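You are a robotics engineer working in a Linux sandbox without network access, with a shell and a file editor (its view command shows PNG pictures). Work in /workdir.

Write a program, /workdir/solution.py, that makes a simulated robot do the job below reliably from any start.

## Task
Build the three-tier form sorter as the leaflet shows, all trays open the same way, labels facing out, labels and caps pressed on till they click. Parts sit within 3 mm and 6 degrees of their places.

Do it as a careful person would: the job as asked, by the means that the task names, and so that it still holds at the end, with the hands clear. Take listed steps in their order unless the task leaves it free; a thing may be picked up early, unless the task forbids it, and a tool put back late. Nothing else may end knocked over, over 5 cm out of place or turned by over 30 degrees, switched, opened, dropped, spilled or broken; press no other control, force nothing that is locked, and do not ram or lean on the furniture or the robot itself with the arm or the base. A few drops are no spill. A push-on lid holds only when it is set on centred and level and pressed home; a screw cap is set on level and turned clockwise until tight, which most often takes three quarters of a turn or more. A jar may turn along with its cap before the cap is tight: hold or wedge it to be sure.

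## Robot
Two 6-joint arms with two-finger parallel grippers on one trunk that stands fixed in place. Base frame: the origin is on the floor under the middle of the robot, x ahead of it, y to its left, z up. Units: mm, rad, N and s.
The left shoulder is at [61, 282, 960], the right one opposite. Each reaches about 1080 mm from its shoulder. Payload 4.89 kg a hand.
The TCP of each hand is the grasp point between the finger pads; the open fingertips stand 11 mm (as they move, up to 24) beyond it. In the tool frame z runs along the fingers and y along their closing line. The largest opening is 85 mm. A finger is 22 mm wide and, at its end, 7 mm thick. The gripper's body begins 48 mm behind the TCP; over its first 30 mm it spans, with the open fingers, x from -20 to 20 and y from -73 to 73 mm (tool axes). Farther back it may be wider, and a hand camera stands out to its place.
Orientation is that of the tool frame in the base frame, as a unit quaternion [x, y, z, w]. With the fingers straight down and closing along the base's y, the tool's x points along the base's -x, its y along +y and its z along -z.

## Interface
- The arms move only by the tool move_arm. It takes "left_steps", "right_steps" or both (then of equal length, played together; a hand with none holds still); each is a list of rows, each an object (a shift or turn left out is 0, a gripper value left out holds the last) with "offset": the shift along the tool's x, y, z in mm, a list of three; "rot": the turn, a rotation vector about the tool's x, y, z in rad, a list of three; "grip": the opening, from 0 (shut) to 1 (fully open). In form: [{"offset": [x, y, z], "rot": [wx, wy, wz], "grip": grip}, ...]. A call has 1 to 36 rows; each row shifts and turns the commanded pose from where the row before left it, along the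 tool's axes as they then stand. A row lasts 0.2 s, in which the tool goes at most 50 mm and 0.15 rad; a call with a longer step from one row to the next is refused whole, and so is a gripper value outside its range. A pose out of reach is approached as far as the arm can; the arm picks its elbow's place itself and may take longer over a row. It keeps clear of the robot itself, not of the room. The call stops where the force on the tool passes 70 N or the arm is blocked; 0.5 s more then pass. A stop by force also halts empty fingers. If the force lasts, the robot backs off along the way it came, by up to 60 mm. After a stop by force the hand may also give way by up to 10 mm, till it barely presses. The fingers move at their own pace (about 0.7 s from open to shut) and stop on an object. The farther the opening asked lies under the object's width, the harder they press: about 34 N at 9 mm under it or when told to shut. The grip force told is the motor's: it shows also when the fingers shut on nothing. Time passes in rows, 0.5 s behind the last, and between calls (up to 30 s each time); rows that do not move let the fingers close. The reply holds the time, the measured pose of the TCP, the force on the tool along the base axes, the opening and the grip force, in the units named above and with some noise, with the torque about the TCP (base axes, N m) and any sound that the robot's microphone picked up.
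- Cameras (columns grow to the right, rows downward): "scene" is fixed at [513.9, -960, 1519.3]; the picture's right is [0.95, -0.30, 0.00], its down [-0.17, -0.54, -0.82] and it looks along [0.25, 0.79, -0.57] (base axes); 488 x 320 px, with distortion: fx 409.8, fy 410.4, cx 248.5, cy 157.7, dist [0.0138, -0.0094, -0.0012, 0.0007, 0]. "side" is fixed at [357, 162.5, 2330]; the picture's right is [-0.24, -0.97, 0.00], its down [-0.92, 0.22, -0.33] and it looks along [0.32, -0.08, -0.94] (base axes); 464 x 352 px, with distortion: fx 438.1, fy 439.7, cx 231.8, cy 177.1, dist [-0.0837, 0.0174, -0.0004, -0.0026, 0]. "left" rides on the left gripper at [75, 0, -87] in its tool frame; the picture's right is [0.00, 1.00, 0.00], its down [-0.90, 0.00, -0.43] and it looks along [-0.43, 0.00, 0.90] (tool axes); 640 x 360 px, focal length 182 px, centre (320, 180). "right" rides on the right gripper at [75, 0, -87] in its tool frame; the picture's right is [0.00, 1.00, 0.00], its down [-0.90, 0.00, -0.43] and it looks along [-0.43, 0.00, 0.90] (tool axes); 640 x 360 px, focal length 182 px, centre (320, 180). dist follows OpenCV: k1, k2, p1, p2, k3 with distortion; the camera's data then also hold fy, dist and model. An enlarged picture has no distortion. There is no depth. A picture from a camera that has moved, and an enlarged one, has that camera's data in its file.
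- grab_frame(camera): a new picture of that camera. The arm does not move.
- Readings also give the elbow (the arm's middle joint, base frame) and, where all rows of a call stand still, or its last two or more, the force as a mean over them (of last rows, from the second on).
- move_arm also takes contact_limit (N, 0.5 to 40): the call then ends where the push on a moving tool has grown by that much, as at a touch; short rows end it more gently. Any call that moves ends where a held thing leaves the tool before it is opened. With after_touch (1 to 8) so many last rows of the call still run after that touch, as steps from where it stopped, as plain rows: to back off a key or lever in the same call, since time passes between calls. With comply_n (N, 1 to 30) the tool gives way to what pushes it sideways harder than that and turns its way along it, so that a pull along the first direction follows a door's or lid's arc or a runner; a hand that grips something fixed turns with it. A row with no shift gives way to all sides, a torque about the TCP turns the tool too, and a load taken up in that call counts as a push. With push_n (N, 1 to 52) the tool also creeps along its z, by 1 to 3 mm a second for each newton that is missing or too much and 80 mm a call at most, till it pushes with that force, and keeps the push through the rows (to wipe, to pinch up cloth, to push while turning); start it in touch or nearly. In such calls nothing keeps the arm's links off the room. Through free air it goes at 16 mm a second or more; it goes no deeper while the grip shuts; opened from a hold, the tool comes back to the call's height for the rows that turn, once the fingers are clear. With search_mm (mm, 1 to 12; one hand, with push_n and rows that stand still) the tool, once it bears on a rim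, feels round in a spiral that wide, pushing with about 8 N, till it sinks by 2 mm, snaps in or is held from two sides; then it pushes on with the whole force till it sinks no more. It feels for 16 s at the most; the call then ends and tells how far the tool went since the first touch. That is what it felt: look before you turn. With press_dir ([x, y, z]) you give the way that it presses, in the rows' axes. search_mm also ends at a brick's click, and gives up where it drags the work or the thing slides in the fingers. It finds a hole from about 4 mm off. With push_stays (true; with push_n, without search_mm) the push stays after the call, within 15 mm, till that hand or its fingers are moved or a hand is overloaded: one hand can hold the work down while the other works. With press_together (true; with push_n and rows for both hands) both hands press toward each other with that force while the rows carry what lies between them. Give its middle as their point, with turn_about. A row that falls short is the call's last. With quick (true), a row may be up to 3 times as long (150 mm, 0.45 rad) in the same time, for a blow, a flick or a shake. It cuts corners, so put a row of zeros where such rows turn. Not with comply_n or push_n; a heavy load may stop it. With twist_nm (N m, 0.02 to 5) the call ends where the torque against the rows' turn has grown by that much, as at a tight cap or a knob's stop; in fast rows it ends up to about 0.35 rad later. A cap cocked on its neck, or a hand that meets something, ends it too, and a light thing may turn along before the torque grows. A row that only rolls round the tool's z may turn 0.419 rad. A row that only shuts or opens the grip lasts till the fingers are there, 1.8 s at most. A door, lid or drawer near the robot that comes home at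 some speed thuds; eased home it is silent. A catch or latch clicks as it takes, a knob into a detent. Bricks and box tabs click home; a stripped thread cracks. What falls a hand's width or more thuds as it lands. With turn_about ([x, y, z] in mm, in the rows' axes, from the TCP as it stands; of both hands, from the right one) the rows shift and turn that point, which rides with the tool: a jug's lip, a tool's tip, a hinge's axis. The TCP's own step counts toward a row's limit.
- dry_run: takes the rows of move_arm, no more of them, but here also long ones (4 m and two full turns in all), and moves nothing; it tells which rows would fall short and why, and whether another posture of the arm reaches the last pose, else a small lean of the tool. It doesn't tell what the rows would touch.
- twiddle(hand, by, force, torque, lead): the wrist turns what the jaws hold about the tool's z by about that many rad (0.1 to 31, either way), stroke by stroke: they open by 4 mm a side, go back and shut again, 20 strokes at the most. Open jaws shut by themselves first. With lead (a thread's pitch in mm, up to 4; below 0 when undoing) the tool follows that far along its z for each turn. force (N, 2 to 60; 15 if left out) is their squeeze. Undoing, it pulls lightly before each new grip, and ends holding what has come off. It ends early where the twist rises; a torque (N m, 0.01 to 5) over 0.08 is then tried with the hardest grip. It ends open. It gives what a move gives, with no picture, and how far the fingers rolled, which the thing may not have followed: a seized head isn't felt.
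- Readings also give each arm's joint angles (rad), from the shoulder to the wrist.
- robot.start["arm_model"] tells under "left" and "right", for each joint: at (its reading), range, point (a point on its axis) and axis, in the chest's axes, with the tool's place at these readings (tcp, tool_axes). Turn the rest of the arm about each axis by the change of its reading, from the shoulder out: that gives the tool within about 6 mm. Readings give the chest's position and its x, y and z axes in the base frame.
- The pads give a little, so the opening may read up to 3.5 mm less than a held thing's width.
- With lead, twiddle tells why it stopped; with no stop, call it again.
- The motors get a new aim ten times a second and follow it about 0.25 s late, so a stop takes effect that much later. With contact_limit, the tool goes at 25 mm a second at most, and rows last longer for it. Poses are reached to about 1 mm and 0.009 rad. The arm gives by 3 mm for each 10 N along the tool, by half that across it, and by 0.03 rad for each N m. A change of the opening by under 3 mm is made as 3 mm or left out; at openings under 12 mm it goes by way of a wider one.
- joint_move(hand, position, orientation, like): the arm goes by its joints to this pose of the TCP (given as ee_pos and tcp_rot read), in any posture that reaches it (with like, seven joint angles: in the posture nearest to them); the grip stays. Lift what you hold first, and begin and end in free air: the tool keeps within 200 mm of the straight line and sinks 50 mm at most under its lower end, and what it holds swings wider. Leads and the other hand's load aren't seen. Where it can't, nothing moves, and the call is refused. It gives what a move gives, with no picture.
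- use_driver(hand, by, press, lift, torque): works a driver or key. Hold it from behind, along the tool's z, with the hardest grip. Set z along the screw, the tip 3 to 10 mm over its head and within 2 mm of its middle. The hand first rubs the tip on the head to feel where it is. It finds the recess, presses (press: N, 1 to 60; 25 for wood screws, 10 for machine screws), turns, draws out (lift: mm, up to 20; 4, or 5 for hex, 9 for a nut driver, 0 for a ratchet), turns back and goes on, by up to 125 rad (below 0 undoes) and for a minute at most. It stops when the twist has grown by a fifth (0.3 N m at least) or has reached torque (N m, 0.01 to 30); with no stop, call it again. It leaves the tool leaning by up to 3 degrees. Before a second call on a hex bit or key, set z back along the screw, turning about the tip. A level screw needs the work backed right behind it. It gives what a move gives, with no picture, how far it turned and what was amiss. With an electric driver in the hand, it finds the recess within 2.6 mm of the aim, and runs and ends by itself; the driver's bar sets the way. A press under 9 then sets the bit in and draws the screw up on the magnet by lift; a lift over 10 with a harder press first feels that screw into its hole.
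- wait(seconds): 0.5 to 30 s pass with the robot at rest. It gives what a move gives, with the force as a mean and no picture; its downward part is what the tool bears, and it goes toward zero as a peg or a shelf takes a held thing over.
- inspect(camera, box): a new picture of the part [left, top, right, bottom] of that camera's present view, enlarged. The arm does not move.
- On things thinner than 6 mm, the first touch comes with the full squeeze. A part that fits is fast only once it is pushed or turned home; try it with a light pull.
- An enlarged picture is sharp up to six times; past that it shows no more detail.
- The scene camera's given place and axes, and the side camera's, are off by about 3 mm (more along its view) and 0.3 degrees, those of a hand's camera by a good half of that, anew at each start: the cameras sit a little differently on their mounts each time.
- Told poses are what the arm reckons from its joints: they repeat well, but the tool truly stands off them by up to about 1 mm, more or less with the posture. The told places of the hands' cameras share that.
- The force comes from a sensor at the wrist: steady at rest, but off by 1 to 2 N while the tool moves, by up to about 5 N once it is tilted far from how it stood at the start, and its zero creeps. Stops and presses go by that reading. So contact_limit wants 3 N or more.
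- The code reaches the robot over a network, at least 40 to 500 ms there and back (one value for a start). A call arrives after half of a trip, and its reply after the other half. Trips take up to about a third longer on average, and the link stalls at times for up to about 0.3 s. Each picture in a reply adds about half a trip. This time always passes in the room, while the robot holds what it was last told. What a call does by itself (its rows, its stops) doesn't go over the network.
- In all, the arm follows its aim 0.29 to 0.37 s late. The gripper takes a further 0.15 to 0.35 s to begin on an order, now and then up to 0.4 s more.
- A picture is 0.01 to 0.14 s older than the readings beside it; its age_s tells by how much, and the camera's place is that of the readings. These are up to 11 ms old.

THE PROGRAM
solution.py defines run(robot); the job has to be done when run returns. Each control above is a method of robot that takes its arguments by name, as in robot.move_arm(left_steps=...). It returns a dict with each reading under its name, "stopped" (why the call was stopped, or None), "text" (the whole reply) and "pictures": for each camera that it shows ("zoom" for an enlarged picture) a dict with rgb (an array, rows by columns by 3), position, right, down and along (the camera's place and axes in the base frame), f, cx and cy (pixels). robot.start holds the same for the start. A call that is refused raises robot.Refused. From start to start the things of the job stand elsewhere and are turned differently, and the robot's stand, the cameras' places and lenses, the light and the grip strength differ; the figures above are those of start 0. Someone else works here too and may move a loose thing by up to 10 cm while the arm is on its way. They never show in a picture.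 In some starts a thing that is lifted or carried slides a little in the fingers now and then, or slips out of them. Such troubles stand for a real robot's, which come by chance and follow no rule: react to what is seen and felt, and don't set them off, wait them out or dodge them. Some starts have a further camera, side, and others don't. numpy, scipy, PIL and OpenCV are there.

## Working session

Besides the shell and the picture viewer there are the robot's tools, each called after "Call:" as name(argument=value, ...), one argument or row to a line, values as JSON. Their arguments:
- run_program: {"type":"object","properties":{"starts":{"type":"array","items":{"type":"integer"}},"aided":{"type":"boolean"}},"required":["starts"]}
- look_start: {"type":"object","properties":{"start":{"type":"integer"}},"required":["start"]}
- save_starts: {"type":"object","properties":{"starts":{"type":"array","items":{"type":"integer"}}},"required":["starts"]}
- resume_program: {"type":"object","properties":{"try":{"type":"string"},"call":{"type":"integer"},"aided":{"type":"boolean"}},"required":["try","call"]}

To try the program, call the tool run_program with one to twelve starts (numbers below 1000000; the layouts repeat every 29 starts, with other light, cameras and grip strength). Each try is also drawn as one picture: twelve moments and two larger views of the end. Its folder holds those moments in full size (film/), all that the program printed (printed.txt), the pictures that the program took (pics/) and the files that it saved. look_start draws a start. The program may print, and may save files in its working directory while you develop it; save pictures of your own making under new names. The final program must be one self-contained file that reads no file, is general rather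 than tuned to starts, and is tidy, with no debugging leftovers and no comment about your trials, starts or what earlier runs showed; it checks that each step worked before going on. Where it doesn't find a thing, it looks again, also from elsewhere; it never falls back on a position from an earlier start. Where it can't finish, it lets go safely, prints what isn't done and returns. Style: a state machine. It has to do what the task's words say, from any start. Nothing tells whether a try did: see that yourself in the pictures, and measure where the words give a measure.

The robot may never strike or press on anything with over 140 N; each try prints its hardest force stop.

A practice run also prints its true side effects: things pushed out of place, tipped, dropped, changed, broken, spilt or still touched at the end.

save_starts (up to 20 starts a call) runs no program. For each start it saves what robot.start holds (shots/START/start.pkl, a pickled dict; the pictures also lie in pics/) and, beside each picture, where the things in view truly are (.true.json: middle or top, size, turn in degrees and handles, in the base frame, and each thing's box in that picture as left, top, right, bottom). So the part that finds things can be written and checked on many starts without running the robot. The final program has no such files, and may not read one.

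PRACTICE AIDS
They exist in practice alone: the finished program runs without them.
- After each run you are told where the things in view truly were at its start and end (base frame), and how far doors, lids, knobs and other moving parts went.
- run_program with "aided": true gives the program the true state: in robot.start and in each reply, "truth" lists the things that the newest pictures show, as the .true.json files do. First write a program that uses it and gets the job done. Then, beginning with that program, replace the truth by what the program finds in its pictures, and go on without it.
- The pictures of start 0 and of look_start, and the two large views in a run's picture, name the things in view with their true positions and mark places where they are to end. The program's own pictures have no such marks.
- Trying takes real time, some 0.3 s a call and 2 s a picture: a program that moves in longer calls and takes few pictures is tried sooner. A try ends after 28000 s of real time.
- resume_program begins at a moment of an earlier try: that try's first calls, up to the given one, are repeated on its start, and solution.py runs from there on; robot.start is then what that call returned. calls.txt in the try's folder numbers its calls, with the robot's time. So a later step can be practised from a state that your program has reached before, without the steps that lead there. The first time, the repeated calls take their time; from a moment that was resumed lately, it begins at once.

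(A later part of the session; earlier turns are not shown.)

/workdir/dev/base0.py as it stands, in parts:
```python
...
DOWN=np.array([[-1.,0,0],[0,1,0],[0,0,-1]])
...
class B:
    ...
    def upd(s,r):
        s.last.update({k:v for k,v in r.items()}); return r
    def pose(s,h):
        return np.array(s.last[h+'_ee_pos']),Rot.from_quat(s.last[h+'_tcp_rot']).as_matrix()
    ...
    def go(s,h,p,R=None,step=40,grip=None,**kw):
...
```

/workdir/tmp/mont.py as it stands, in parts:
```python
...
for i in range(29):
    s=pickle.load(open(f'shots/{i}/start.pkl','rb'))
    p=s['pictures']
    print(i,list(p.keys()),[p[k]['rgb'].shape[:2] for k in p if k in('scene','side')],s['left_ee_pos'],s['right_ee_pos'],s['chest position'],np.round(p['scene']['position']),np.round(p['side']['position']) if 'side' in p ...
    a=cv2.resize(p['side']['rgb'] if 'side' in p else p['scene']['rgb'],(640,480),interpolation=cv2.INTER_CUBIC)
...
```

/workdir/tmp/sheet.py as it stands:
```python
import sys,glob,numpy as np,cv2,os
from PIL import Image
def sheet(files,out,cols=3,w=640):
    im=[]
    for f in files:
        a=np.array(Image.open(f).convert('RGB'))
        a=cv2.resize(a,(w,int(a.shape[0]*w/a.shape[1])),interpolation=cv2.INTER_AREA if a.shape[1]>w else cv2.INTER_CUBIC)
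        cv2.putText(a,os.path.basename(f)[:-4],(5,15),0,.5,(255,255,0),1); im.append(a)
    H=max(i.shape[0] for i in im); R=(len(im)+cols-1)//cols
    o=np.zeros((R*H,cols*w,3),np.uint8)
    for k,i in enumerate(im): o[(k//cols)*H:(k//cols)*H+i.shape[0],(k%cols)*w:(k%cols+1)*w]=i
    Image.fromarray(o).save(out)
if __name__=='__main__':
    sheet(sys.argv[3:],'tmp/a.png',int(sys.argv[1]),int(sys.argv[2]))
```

View /workdir/tmp/a.png

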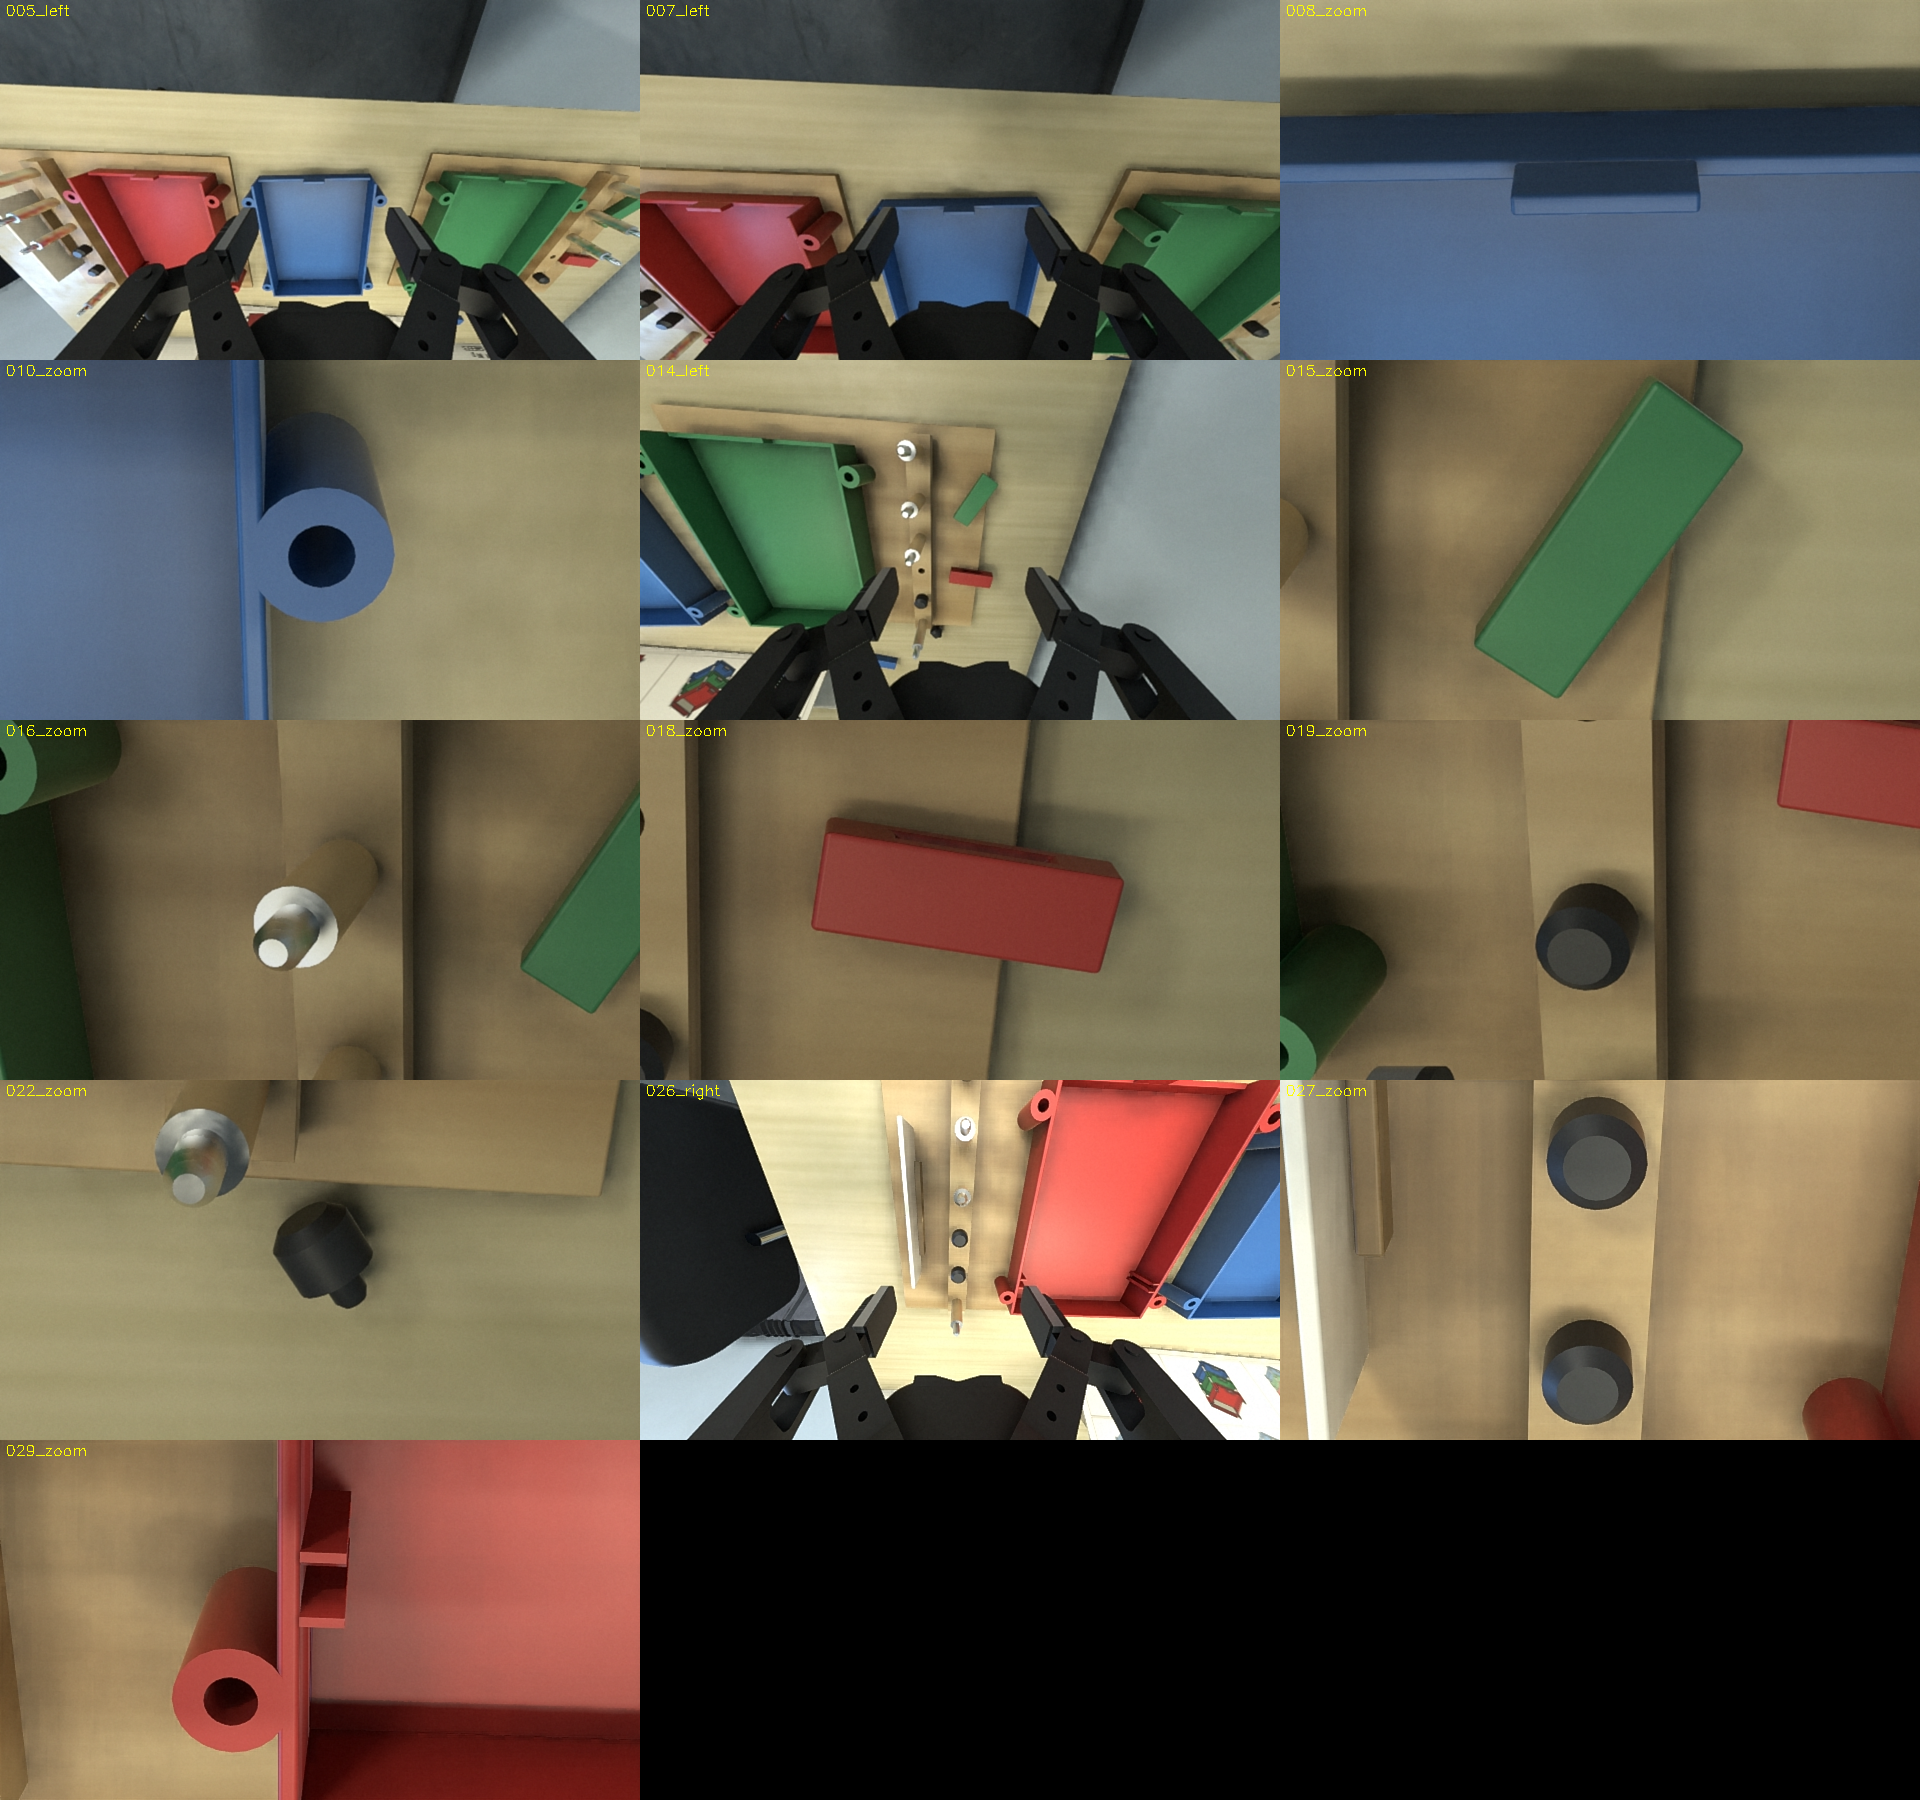

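```bash
cd /workdir; cat > dev/e2.py <<'E'
import os
def run(robot):
    print(os.getcwd(), os.path.exists('/workdir/dev/base0.py'))
    b=B(robot)
    b.go('right',[600,-500,1030],DOWN)
    b.go('left',[700,400,950],DOWN)
    for step in (40,20):
        b.go('left',[800,450,870],DOWN)
        r=b.go('left',[900,450,870],DOWN,step=step); print(r['left_joint angles'],r['left_elbow'])
        r=b.upd(robot.wait(seconds=1)); print(r['left_ee_pos'])
    b.go('left',[700,100,900],DOWN)
    print('small steps')
    def rel(off,n=1,**kw):
        p0,_=b.pose('left')
        r=b.upd(robot.move_arm(left_steps=[{'offset':off}]+[{}]*(n-1),**kw))
        print(off,n,np.round(np.array(r['left_ee_pos'])-p0,2),r['left_ee_pos'],r['left_tcp_rot'],r['clock'])
    rel([0,0,0]);rel([0,0,0]);rel([0,0,0],5)
    for k in range(4): rel([0,.5,0])
    for k in range(4): rel([0,-.5,0])
    for k in range(3): rel([.5,0,0])
    for k in range(3): rel([-.5,0,0])
    for k in range(3): rel([0,0,.5])
    for k in range(3): rel([0,0,-.5])
    rel([0,3,0]);rel([0,-3,0]);rel([3,0,0]);rel([-3,0,0])
    r=robot.dry_run(left_steps=[{'offset':[-300,0,100]}]); print(r)
E
cat dev/base0.py dev/e2.py > solution.py
```

```text
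(no output)
```

Call:
run_program(
  starts=[10],
)

```text
start 10: the program ran to its end; ended at 43 s after 37 calls; force stops 0; side effects: none; picture: runs/005_start10/film.png
truly, at the start (base frame, mm): blue form tray middle [832.0, -6.0, 758.0], turned -89.0 degrees; riser middle [723.0, 408.0, 784.0], turned -94.0 degrees; riser middle [701.0, -383.0, 784.0], turned -92.0 degrees; riser middle [769.0, 406.0, 784.0], turned -94.0 degrees; riser middle [952.0, 394.0, 784.0], turned -94.0 degrees; green form tray middle [827.0, 251.0, 766.0], turned -94.0 degrees; riser middle [747.0, -385.0, 784.0], turned -92.0 degrees; riser middle [814.0, 403.0, 784.0], turned -94.0 degrees; riser middle [931.0, -393.0, 784.0], turned -92.0 degrees; riser middle [793.0, -387.0, 784.0], turned -92.0 degrees; red form tray middle [822.0, -238.0, 766.0], turned -92.0 degrees; divider middle [814.0, -438.0, 768.0], turned -2.0 degrees; blue label clip middle [1077.0, 300.0, 746.0], turned -107.0 degrees; green label clip middle [772.0, 466.0, 754.0], turned -34.0 degrees; red label clip middle [879.0, 464.0, 754.0], turned 80.0 degrees; corner cap middle [995.0, 410.0, 749.0], turned -150.0 degrees
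truly, at the end (base frame, mm): blue form tray middle [832.0, -6.0, 758.0], turned -89.0 degrees; riser middle [723.0, 408.0, 784.0], turned -94.0 degrees; riser middle [701.0, -383.0, 784.0], turned -92.0 degrees; riser middle [769.0, 406.0, 784.0], turned -94.0 degrees; riser middle [952.0, 394.0, 784.0], turned -94.0 degrees; green form tray middle [827.0, 251.0, 766.0], turned -94.0 degrees; riser middle [747.0, -385.0, 784.0], turned -92.0 degrees; riser middle [814.0, 403.0, 784.0], turned -94.0 degrees; riser middle [931.0, -393.0, 784.0], turned -92.0 degrees; riser middle [793.0, -387.0, 784.0], turned -92.0 degrees; red form tray middle [822.0, -238.0, 766.0], turned -92.0 degrees; divider middle [814.0, -438.0, 768.0], turned -2.0 degrees; blue label clip middle [1077.0, 300.0, 746.0], turned -107.0 degrees; green label clip middle [772.0, 466.0, 754.0], turned -34.0 degrees; red label clip middle [879.0, 464.0, 754.0], turned 80.0 degrees; corner cap middle [995.0, 410.0, 749.0], turned -150.0 degrees
01] 18.5
[0, 0, 0] 5 [ 0.  -0.1  0. ] [699.1, 100.8, 899.7] [-0.001, 1.0, 0.002, -0.001] 20.2
[0, 0.5, 0] 1 [0. 0. 0.] [699.1, 100.8, 899.7] [-0.001, 1.0, 0.002, -0.001] 21.2
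[0, 0.5, 0] 1 [ 0.2  1.  -0.1] [699.3, 101.8, 899.6] [-0.001, 1.0, 0.002, -0.001] 22.1
[0, 0.5, 0] 1 [-0.1  0.1  0. ] [699.2, 101.9, 899.6] [-0.001, 1.0, 0.002, -0.001] 23.0
[0, 0.5, 0] 1 [-0.2  1.   0.2] [699.0, 102.9, 899.8] [-0.001, 1.0, 0.002, -0.001] 24.0
[0, -0.5, 0] 1 [ 0.3 -1.1  0. ] [699.3, 101.8, 899.8] [-0.001, 1.0, 0.002, -0.001] 24.9
[0, -0.5, 0] 1 [0. 0. 0.] [699.3, 101.8, 899.8] [-0.001, 1.0, 0.002, -0.001] 25.8
[0, -0.5, 0] 1 [ 0.  -1.1  0.1] [699.3, 100.7, 899.9] [-0.001, 1.0, 0.002, -0.001] 26.8
[0, -0.5, 0] 1 [0. 0. 0.] [699.3, 100.7, 899.9] [-0.001, 1.0, 0.002, -0.001] 27.7
[0.5, 0, 0] 1 [0. 0. 0.] [699.3, 100.7, 899.9] [-0.001, 1.0, 0.002, -0.001] 28.6
[0.5, 0, 0] 1 [-1.  -0.2  0. ] [698.3, 100.5, 899.9] [-0.001, 1.0, 0.002, 0.0] 29.5
[0.5, 0, 0] 1 [0.  0.1 0. ] [698.3, 100.6, 899.9] [-0.001, 1.0, 0.002, -0.001] 30.5
[-0.5, 0, 0] 1 [0. 0. 0.] [698.3, 100.6, 899.9] [-0.001, 1.0, 0.002, -0.001] 31.5
[-0.5, 0, 0] 1 [0. 0. 0.] [698.3, 100.6, 899.9] [-0.001, 1.0, 0.002, -0.001] 32.4
[-0.5, 0, 0] 1 [ 1.2  0.1 -0.1] [699.5, 100.7, 899.8] [-0.001, 1.0, 0.002, -0.001] 33.4
[0, 0, 0.5] 1 [0.  0.  0.1] [699.5, 100.7, 899.9] [-0.001, 1.0, 0.002, -0.001] 34.3
[0, 0, 0.5] 1 [-0.1  0.1 -0.8] [699.4, 100.8, 899.1] [-0.001, 1.0, 0.002, -0.001] 35.2
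[0, 0, 0.5] 1 [0. 0. 0.] [699.4, 100.8, 899.1] [-0.001, 1.0, 0.002, -0.001] 36.1
[0, 0, -0.5] 1 [0. 0. 0.] [699.4, 100.8, 899.1] [-0.001, 1.0, 0.002, -0.001] 37.1
[0, 0, -0.5] 1 [0. 0. 0.] [699.4, 100.8, 899.1] [-0.001, 1.0, 0.002, -0.001] 38.0
[0, 0, -0.5] 1 [-0.2 -0.1  1.1] [699.2, 100.7, 900.2] [-0.001, 1.0, 0.002, -0.001] 38.9
[0, 3, 0] 1 [ 0.   2.7 -0.2] [699.2, 103.4, 900.0] [-0.001, 1.0, 0.002, -0.001] 39.9
[0, -3, 0] 1 [ 0.3 -2.9  0.1] [699.5, 100.5, 900.1] [-0.001, 1.0, 0.002, -0.001] 40.8
[3, 0, 0] 1 [-3.4  0.1  0. ] [696.1, 100.6, 900.1] [-0.001, 1.0, 0.002, 0.0] 41.7
[-3, 0, 0] 1 [ 3.2 -0.4 -0.1] [699.3, 100.2, 900.0] [-0.001, 1.0, 0.002, -0.001] 42.6
{'stopped': None, 'text': 'left hand would fall short: row 1 (row 1: joint 3 at its end (1 is at the shoulder); short by 80.0 mm and 0.0 rad; no clear posture reaches the last pose from here)', 'left hand would fall short': 'row 1 (row 1: joint 3 at its end (1 is at the shoulder); short by 80.0 mm and 0.0 rad; no clear posture reaches the last pose from here)', 'pictures': {}}
```

```bash
cd /workdir; cat runs/$(ls runs | tail -1)/printed.txt
```

```text
/workdir/runs/005_start10 True
right -> [ 600 -500 1030] err [ 0.1 -0.1  0.1] [ 0.002 -0.002 -0.002] F [0.1, 0.1, 0.1] w 85.3 t 1.9
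left -> [700 400 950] err [-0.1 -0.6 -0.4] [0.    0.002 0.   ] F [0.0, -0.1, 0.3] w 85.3 t 5.0
left -> [800 450 870] err [0.1 0.6 0.4] [0.    0.004 0.   ] F [-0.3, 0.2, 0.2] w 85.3 t 6.6
STOP stopped in row 3 (left hand): the arm was blocked; the commanded pose is now the measured one
left -> [900 450 870] err [-23.2  -2.2   1.5] [ 0.002 -0.002 -0.004] F [0.3, 1.3, 0.4] w 85.3 t 7.9
[-0.199, 0.892, 0.0, 0.974, 1.868, 1.571, -0.202] [386.1, 477.8, 1227.0]
[876.8, 447.9, 871.4]
left -> [800 450 870] err [ 0.   0.6 -0.5] [ 0.002 -0.002 -0.004] F [0.2, 0.2, 0.3] w 85.3 t 10.8
STOP stopped in row 6 (left hand): the arm was blocked; the commanded pose is now the measured one
left -> [900 450 870] err [-39.4  -0.5   0.7] [0.004 0.002 0.002] F [0.4, -0.2, 0.4] w 85.3 t 12.4
[-0.204, 0.85, 0.0, 1.051, 1.901, 1.574, -0.202] [373.9, 478.1, 1239.9]
[860.4, 449.6, 870.8]
left -> [700 100 900] err [-0.9  1.  -0.4] [0.006 0.    0.002] F [0.6, 0.6, 0.1] w 85.3 t 16.7
small steps
[0, 0, 0] 1 [ 0.  -0.2  0.1] [699.1, 100.8, 899.7] [-0.001, 1.0, 0.002, -0.001] 17.6
[0, 0, 0] 1 [0.  0.1 0. ] [699.1, 100.9, 899.7] [-0.001, 1.0, 0.002, -0.001] 18.5
[0, 0, 0] 5 [ 0.  -0.1  0. ] [699.1, 100.8, 899.7] [-0.001, 1.0, 0.002, -0.001] 20.2
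[0, 0.5, 0] 1 [0. 0. 0.] [699.1, 100.8, 899.7] [-0.001, 1.0, 0.002, -0.001] 21.2
[0, 0.5, 0] 1 [ 0.2  1.  -0.1] [699.3, 101.8, 899.6] [-0.001, 1.0, 0.002, -0.001] 22.1
[0, 0.5, 0] 1 [-0.1  0.1  0. ] [699.2, 101.9, 899.6] [-0.001, 1.0, 0.002, -0.001] 23.0
[0, 0.5, 0] 1 [-0.2  1.   0.2] [699.0, 102.9, 899.8] [-0.001, 1.0, 0.002, -0.001] 24.0
[0, -0.5, 0] 1 [ 0.3 -1.1  0. ] [699.3, 101.8, 899.8] [-0.001, 1.0, 0.002, -0.001] 24.9
[0, -0.5, 0] 1 [0. 0. 0.] [699.3, 101.8, 899.8] [-0.001, 1.0, 0.002, -0.001] 25.8
[0, -0.5, 0] 1 [ 0.  -1.1  0.1] [699.3, 100.7, 899.9] [-0.001, 1.0, 0.002, -0.001] 26.8
[0, -0.5, 0] 1 [0. 0. 0.] [699.3, 100.7, 899.9] [-0.001, 1.0, 0.002, -0.001] 27.7
[0.5, 0, 0] 1 [0. 0. 0.] [699.3, 100.7, 899.9] [-0.001, 1.0, 0.002, -0.001] 28.6
[0.5, 0, 0] 1 [-1.  -0.2  0. ] [698.3, 100.5, 899.9] [-0.001, 1.0, 0.002, 0.0] 29.5
[0.5, 0, 0] 1 [0.  0.1 0. ] [698.3, 100.6, 899.9] [-0.001, 1.0, 0.002, -0.001] 30.5
[-0.5, 0, 0] 1 [0. 0. 0.] [698.3, 100.6, 899.9] [-0.001, 1.0, 0.002, -0.001] 31.5
[-0.5, 0, 0] 1 [0. 0. 0.] [698.3, 100.6, 899.9] [-0.001, 1.0, 0.002, -0.001] 32.4
[-0.5, 0, 0] 1 [ 1.2  0.1 -0.1] [699.5, 100.7, 899.8] [-0.001, 1.0, 0.002, -0.001] 33.4
[0, 0, 0.5] 1 [0.  0.  0.1] [699.5, 100.7, 899.9] [-0.001, 1.0, 0.002, -0.001] 34.3
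[0, 0, 0.5] 1 [-0.1  0.1 -0.8] [699.4, 100.8, 899.1] [-0.001, 1.0, 0.002, -0.001] 35.2
[0, 0, 0.5] 1 [0. 0. 0.] [699.4, 100.8, 899.1] [-0.001, 1.0, 0.002, -0.001] 36.1
[0, 0, -0.5] 1 [0. 0. 0.] [699.4, 100.8, 899.1] [-0.001, 1.0, 0.002, -0.001] 37.1
[0, 0, -0.5] 1 [0. 0. 0.] [699.4, 100.8, 899.1] [-0.001, 1.0, 0.002, -0.001] 38.0
[0, 0, -0.5] 1 [-0.2 -0.1  1.1] [699.2, 100.7, 900.2] [-0.001, 1.0, 0.002, -0.001] 38.9
[0, 3, 0] 1 [ 0.   2.7 -0.2] [699.2, 103.4, 900.0] [-0.001, 1.0, 0.002, -0.001] 39.9
[0, -3, 0] 1 [ 0.3 -2.9  0.1] [699.5, 100.5, 900.1] [-0.001, 1.0, 0.002, -0.001] 40.8
[3, 0, 0] 1 [-3.4  0.1  0. ] [696.1, 100.6, 900.1] [-0.001, 1.0, 0.002, 0.0] 41.7
[-3, 0, 0] 1 [ 3.2 -0.4 -0.1] [699.3, 100.2, 900.0] [-0.001, 1.0, 0.002, -0.001] 42.6
{'stopped': None, 'text': 'left hand would fall short: row 1 (row 1: joint 3 at its end (1 is at the shoulder); short by 80.0 mm and 0.0 rad; no clear posture reaches the last pose from here)', 'left hand would fall short': 'row 1 (row 1: joint 3 at its end (1 is at the shoulder); short by 80.0 mm and 0.0 rad; no clear posture reaches the last pose from here)', 'pictures': {}}
```

```bash
cd /workdir; cat > dev/e3.py <<'E'
def run(robot):
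    b=B(robot)
    r=robot.grab_frame(camera='side')
    r=robot.grab_frame(camera='scene')
    r=robot.inspect(camera='side',box=[0,130,160,300])
    r=robot.grab_frame(camera='left')
E
cat dev/base0.py dev/e3.py > solution.py; cat > tmp/ortho.py <<'E'
import numpy as np,cv2,pickle,sys
def proj(p,P):
    A=np.array([p['right'],p['down'],p['along']]); v=(P-np.array(p['position']))@A.T
    x=v[...,0]/v[...,2];y=v[...,1]/v[...,2]
    if 'dist' in p:
        k1,k2,p1,p2,k3=p['dist'];r=x*x+y*y;g=1+k1*r+k2*r*r+k3*r**3
        x,y=x*g+2*p1*x*y+p2*(r+2*x*x),y*g+p1*(r+2*y*y)+2*p2*x*y
    return np.stack([p['cx']+p['f']*x,p['cy']+p.get('fy',p['f'])*y],-1)
def ortho(p,z,x0,x1,y0,y1,res,grid=100):
    X,Y=np.meshgrid(np.arange(x1,x0,-res),np.arange(y1,y0,-res),indexing='ij')
    uv=proj(p,np.stack([X,Y,X*0+z],-1)).astype(np.float32)
    o=cv2.remap(p['rgb'],uv[...,0]-.5,uv[...,1]-.5,cv2.INTER_CUBIC)
    if grid:
      for x in range(int(np.ceil(x0/grid))*grid,int(x1),grid):
        r=int((x1-x)/res);o[r,::3]=(255,255,0);cv2.putText(o,str(x),(2,r-2),0,.4,(255,255,0))
      for y in range(int(np.ceil(y0/grid))*grid,int(y1),grid):
        c=min(o.shape[1]-1,int((y1-y)/res));o[::3,c]=(255,255,0);cv2.putText(o,str(y),(c+2,10),0,.4,(255,255,0))
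    return o
if __name__=='__main__':
    ims=[]
    for i in map(int,sys.argv[1:]):
        s=pickle.load(open(f'shots/{i}/start.pkl','rb'))
        ims.append(ortho(s['pictures']['side'],740,500,1500,-900,900,2))
    cv2.imwrite('tmp/a.png',np.vstack([np.hstack(ims[k:k+2]) for k in range(0,len(ims),2)])[...,::-1])
E
python3 tmp/ortho.py 10 11 22 7
```

```text
Traceback (most recent call last):
  File "/workdir/tmp/ortho.py", line 23, in <module>
    ims.append(ortho(s['pictures']['side'],740,500,1500,-900,900,2))
               ~~~~~^^^^^^^^^^^^^^^^^^^^^^^^^^^^^^^^^^^^^^^^^^^^^^^
  File "/workdir/tmp/ortho.py", line 15, in ortho
    r=int((x1-x)/res);o[r,::3]=(255,255,0);cv2.putText(o,str(x),(2,r-2),0,.4,(255,255,0))
                      ~^^^^^^^
IndexError: index 500 is out of bounds for axis 0 with size 500
```

Call:
resume_program(
  try="005_start10",
  call=4,
)

```text
start 10: the program ran to its end; ended at 8 s after 4 calls; force stops 0; side effects: none; picture: runs/006_start10/film.png
truly, at the start (base frame, mm): blue form tray middle [832.0, -6.0, 758.0], turned -89.0 degrees; riser middle [723.0, 408.0, 784.0], turned -94.0 degrees; riser middle [701.0, -383.0, 784.0], turned -92.0 degrees; riser middle [769.0, 406.0, 784.0], turned -94.0 degrees; riser middle [952.0, 394.0, 784.0], turned -94.0 degrees; green form tray middle [827.0, 251.0, 766.0], turned -94.0 degrees; riser middle [747.0, -385.0, 784.0], turned -92.0 degrees; riser middle [814.0, 403.0, 784.0], turned -94.0 degrees; riser middle [931.0, -393.0, 784.0], turned -92.0 degrees; riser middle [793.0, -387.0, 784.0], turned -92.0 degrees; red form tray middle [822.0, -238.0, 766.0], turned -92.0 degrees; divider middle [814.0, -438.0, 768.0], turned -2.0 degrees; blue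 label clip middle [1077.0, 300.0, 746.0], turned -107.0 degrees; green label clip middle [772.0, 466.0, 754.0], turned -34.0 degrees; red label clip middle [879.0, 464.0, 754.0], turned 80.0 degrees; corner cap middle [995.0, 410.0, 749.0], turned -150.0 degrees
truly, at the end (base frame, mm): blue form tray middle [832.0, -6.0, 758.0], turned -89.0 degrees; riser middle [723.0, 408.0, 784.0], turned -94.0 degrees; riser middle [701.0, -383.0, 784.0], turned -92.0 degrees; riser middle [769.0, 406.0, 784.0], turned -94.0 degrees; riser middle [952.0, 394.0, 784.0], turned -94.0 degrees; green form tray middle [827.0, 251.0, 766.0], turned -94.0 degrees; riser middle [747.0, -385.0, 784.0], turned -92.0 degrees; riser middle [814.0, 403.0, 784.0], turned -94.0 degrees; riser middle [931.0, -393.0, 784.0], turned -92.0 degrees; riser middle [793.0, -387.0, 784.0], turned -92.0 degrees; red form tray middle [822.0, -238.0, 766.0], turned -92.0 degrees; divider middle [814.0, -438.0, 768.0], turned -2.0 degrees; blue label clip middle [1077.0, 300.0, 746.0], turned -107.0 degrees; green label clip middle [772.0, 466.0, 754.0], turned -34.0 degrees; red label clip middle [879.0, 464.0, 754.0], turned 80.0 degrees; corner cap middle [995.0, 410.0, 749.0], turned -150.0 degrees
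```

View /workdir/tmp/a.png

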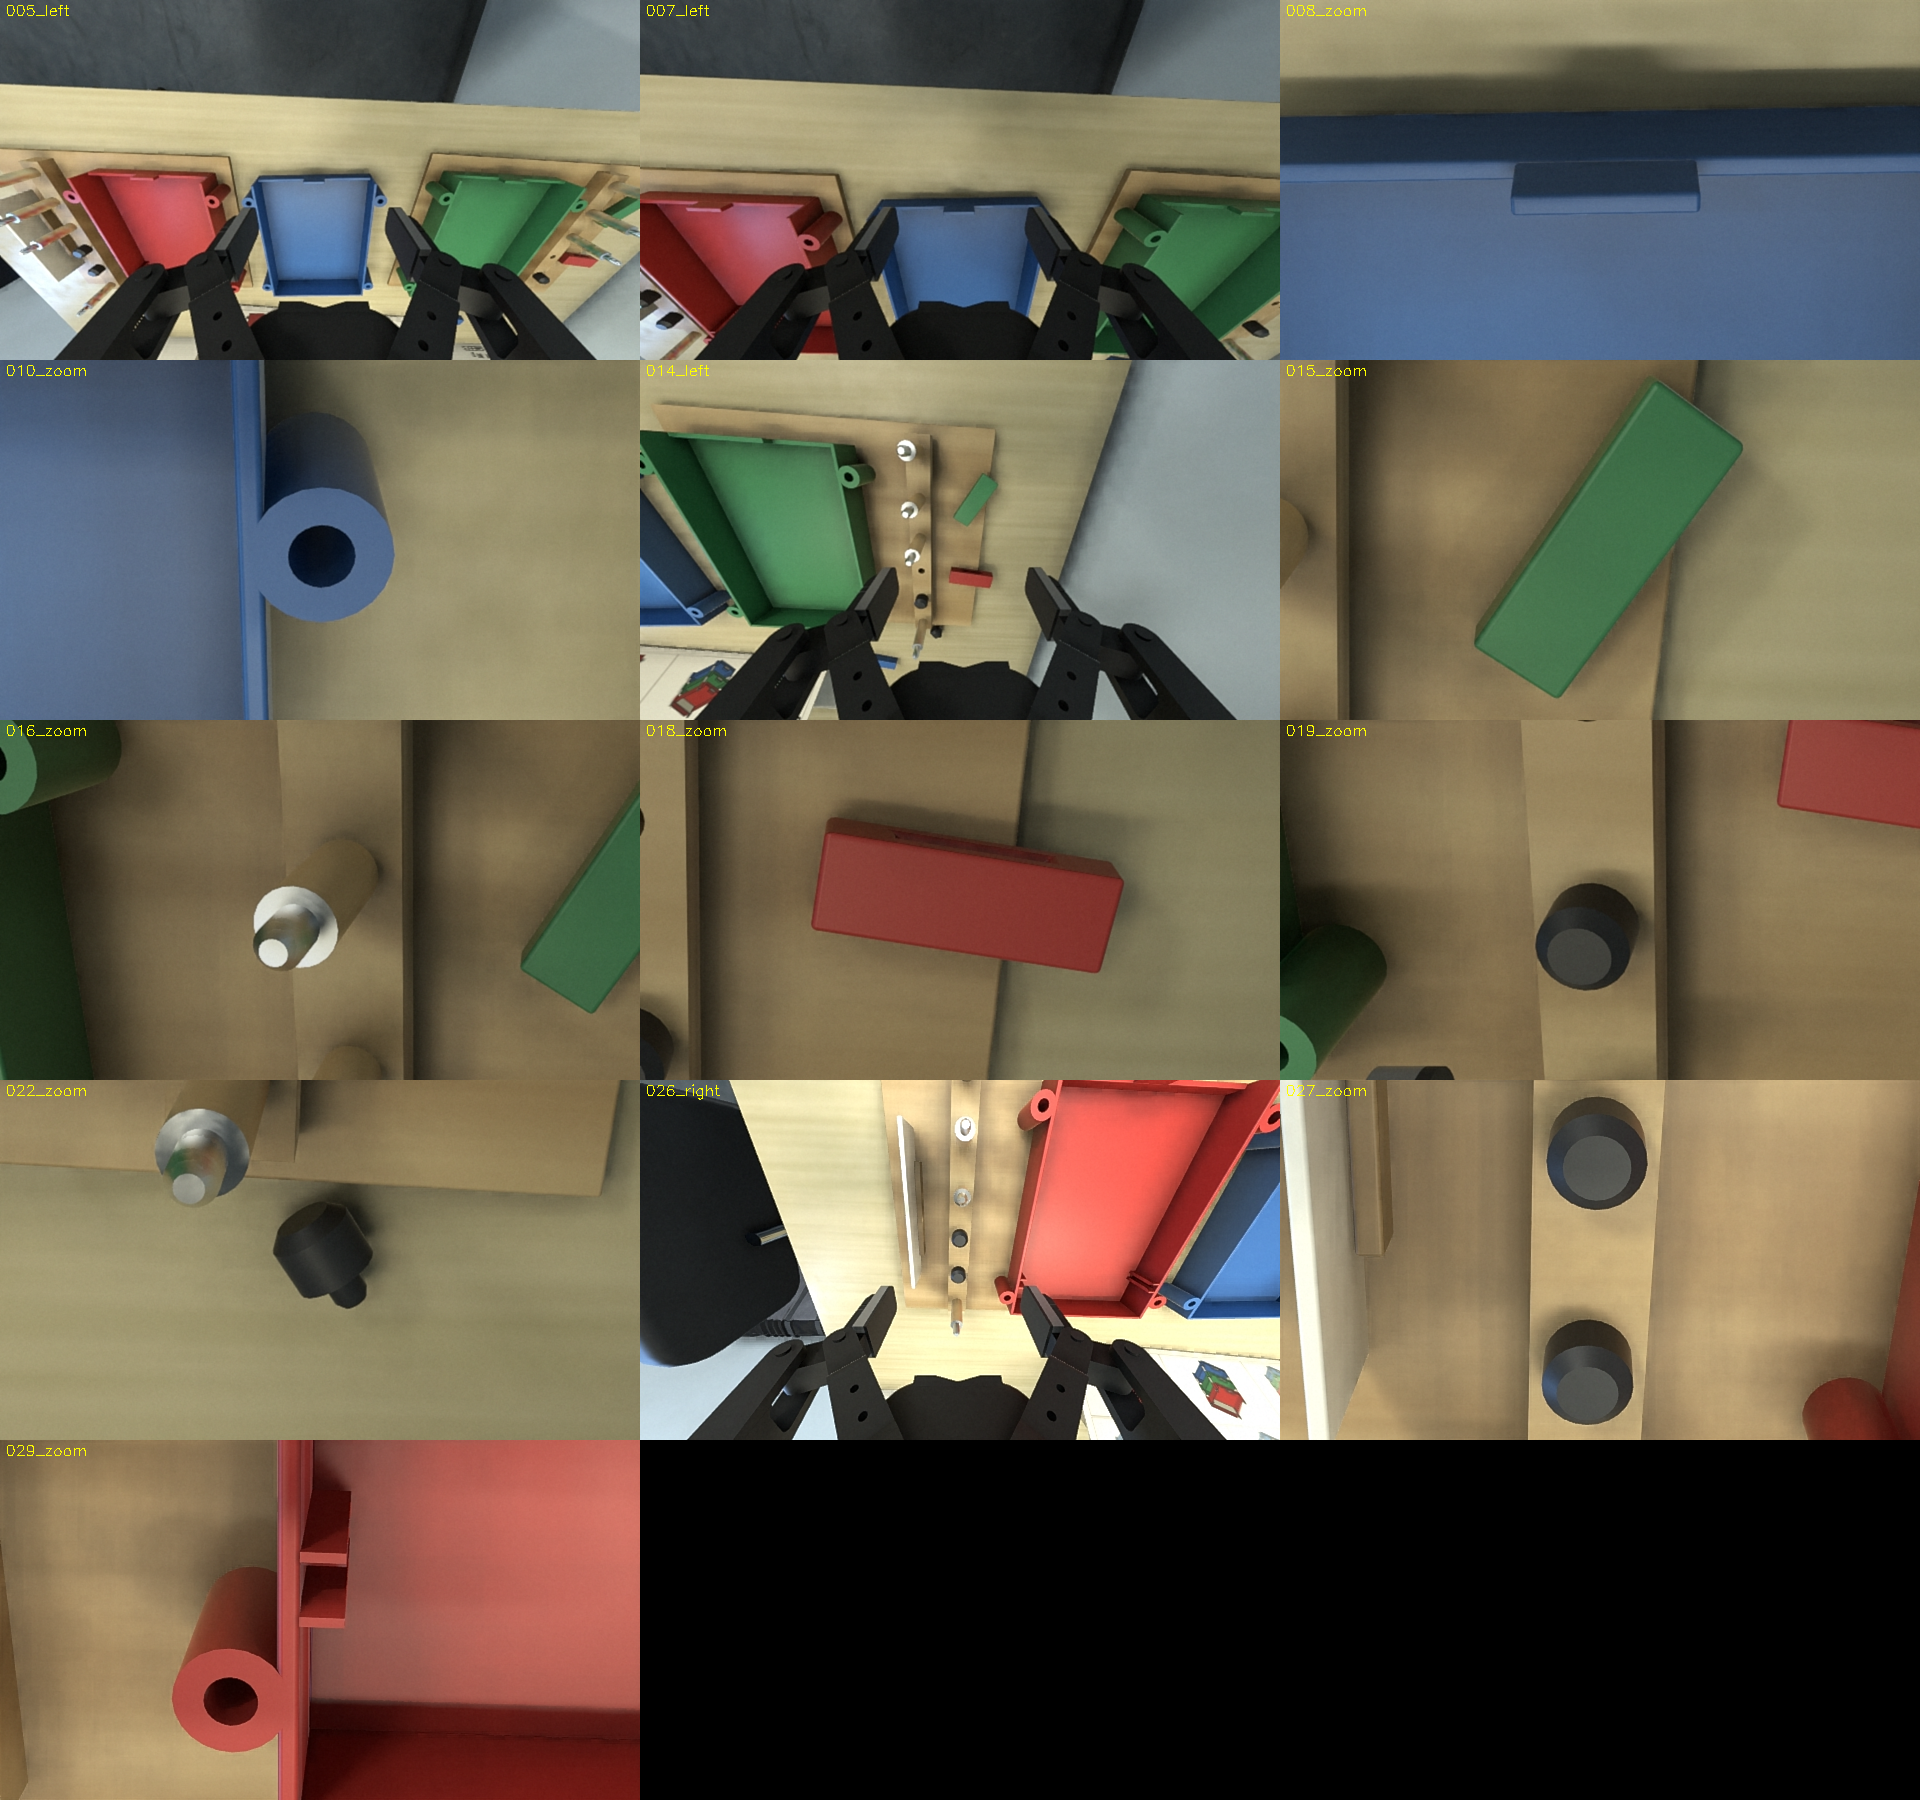

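```bash
cd /workdir; sed -i 's/r=int((x1-x)\/res);/r=min(o.shape[0]-1,int((x1-x)\/res));/' tmp/ortho.py; python3 tmp/ortho.py 10 11 22 7 && cp tmp/a.png tmp/b.png; python3 tmp/sheet.py 3 560 $(ls runs/006_start10/pics/*.png | grep -v 000_ | head -3)
```

```text
(no output)
```

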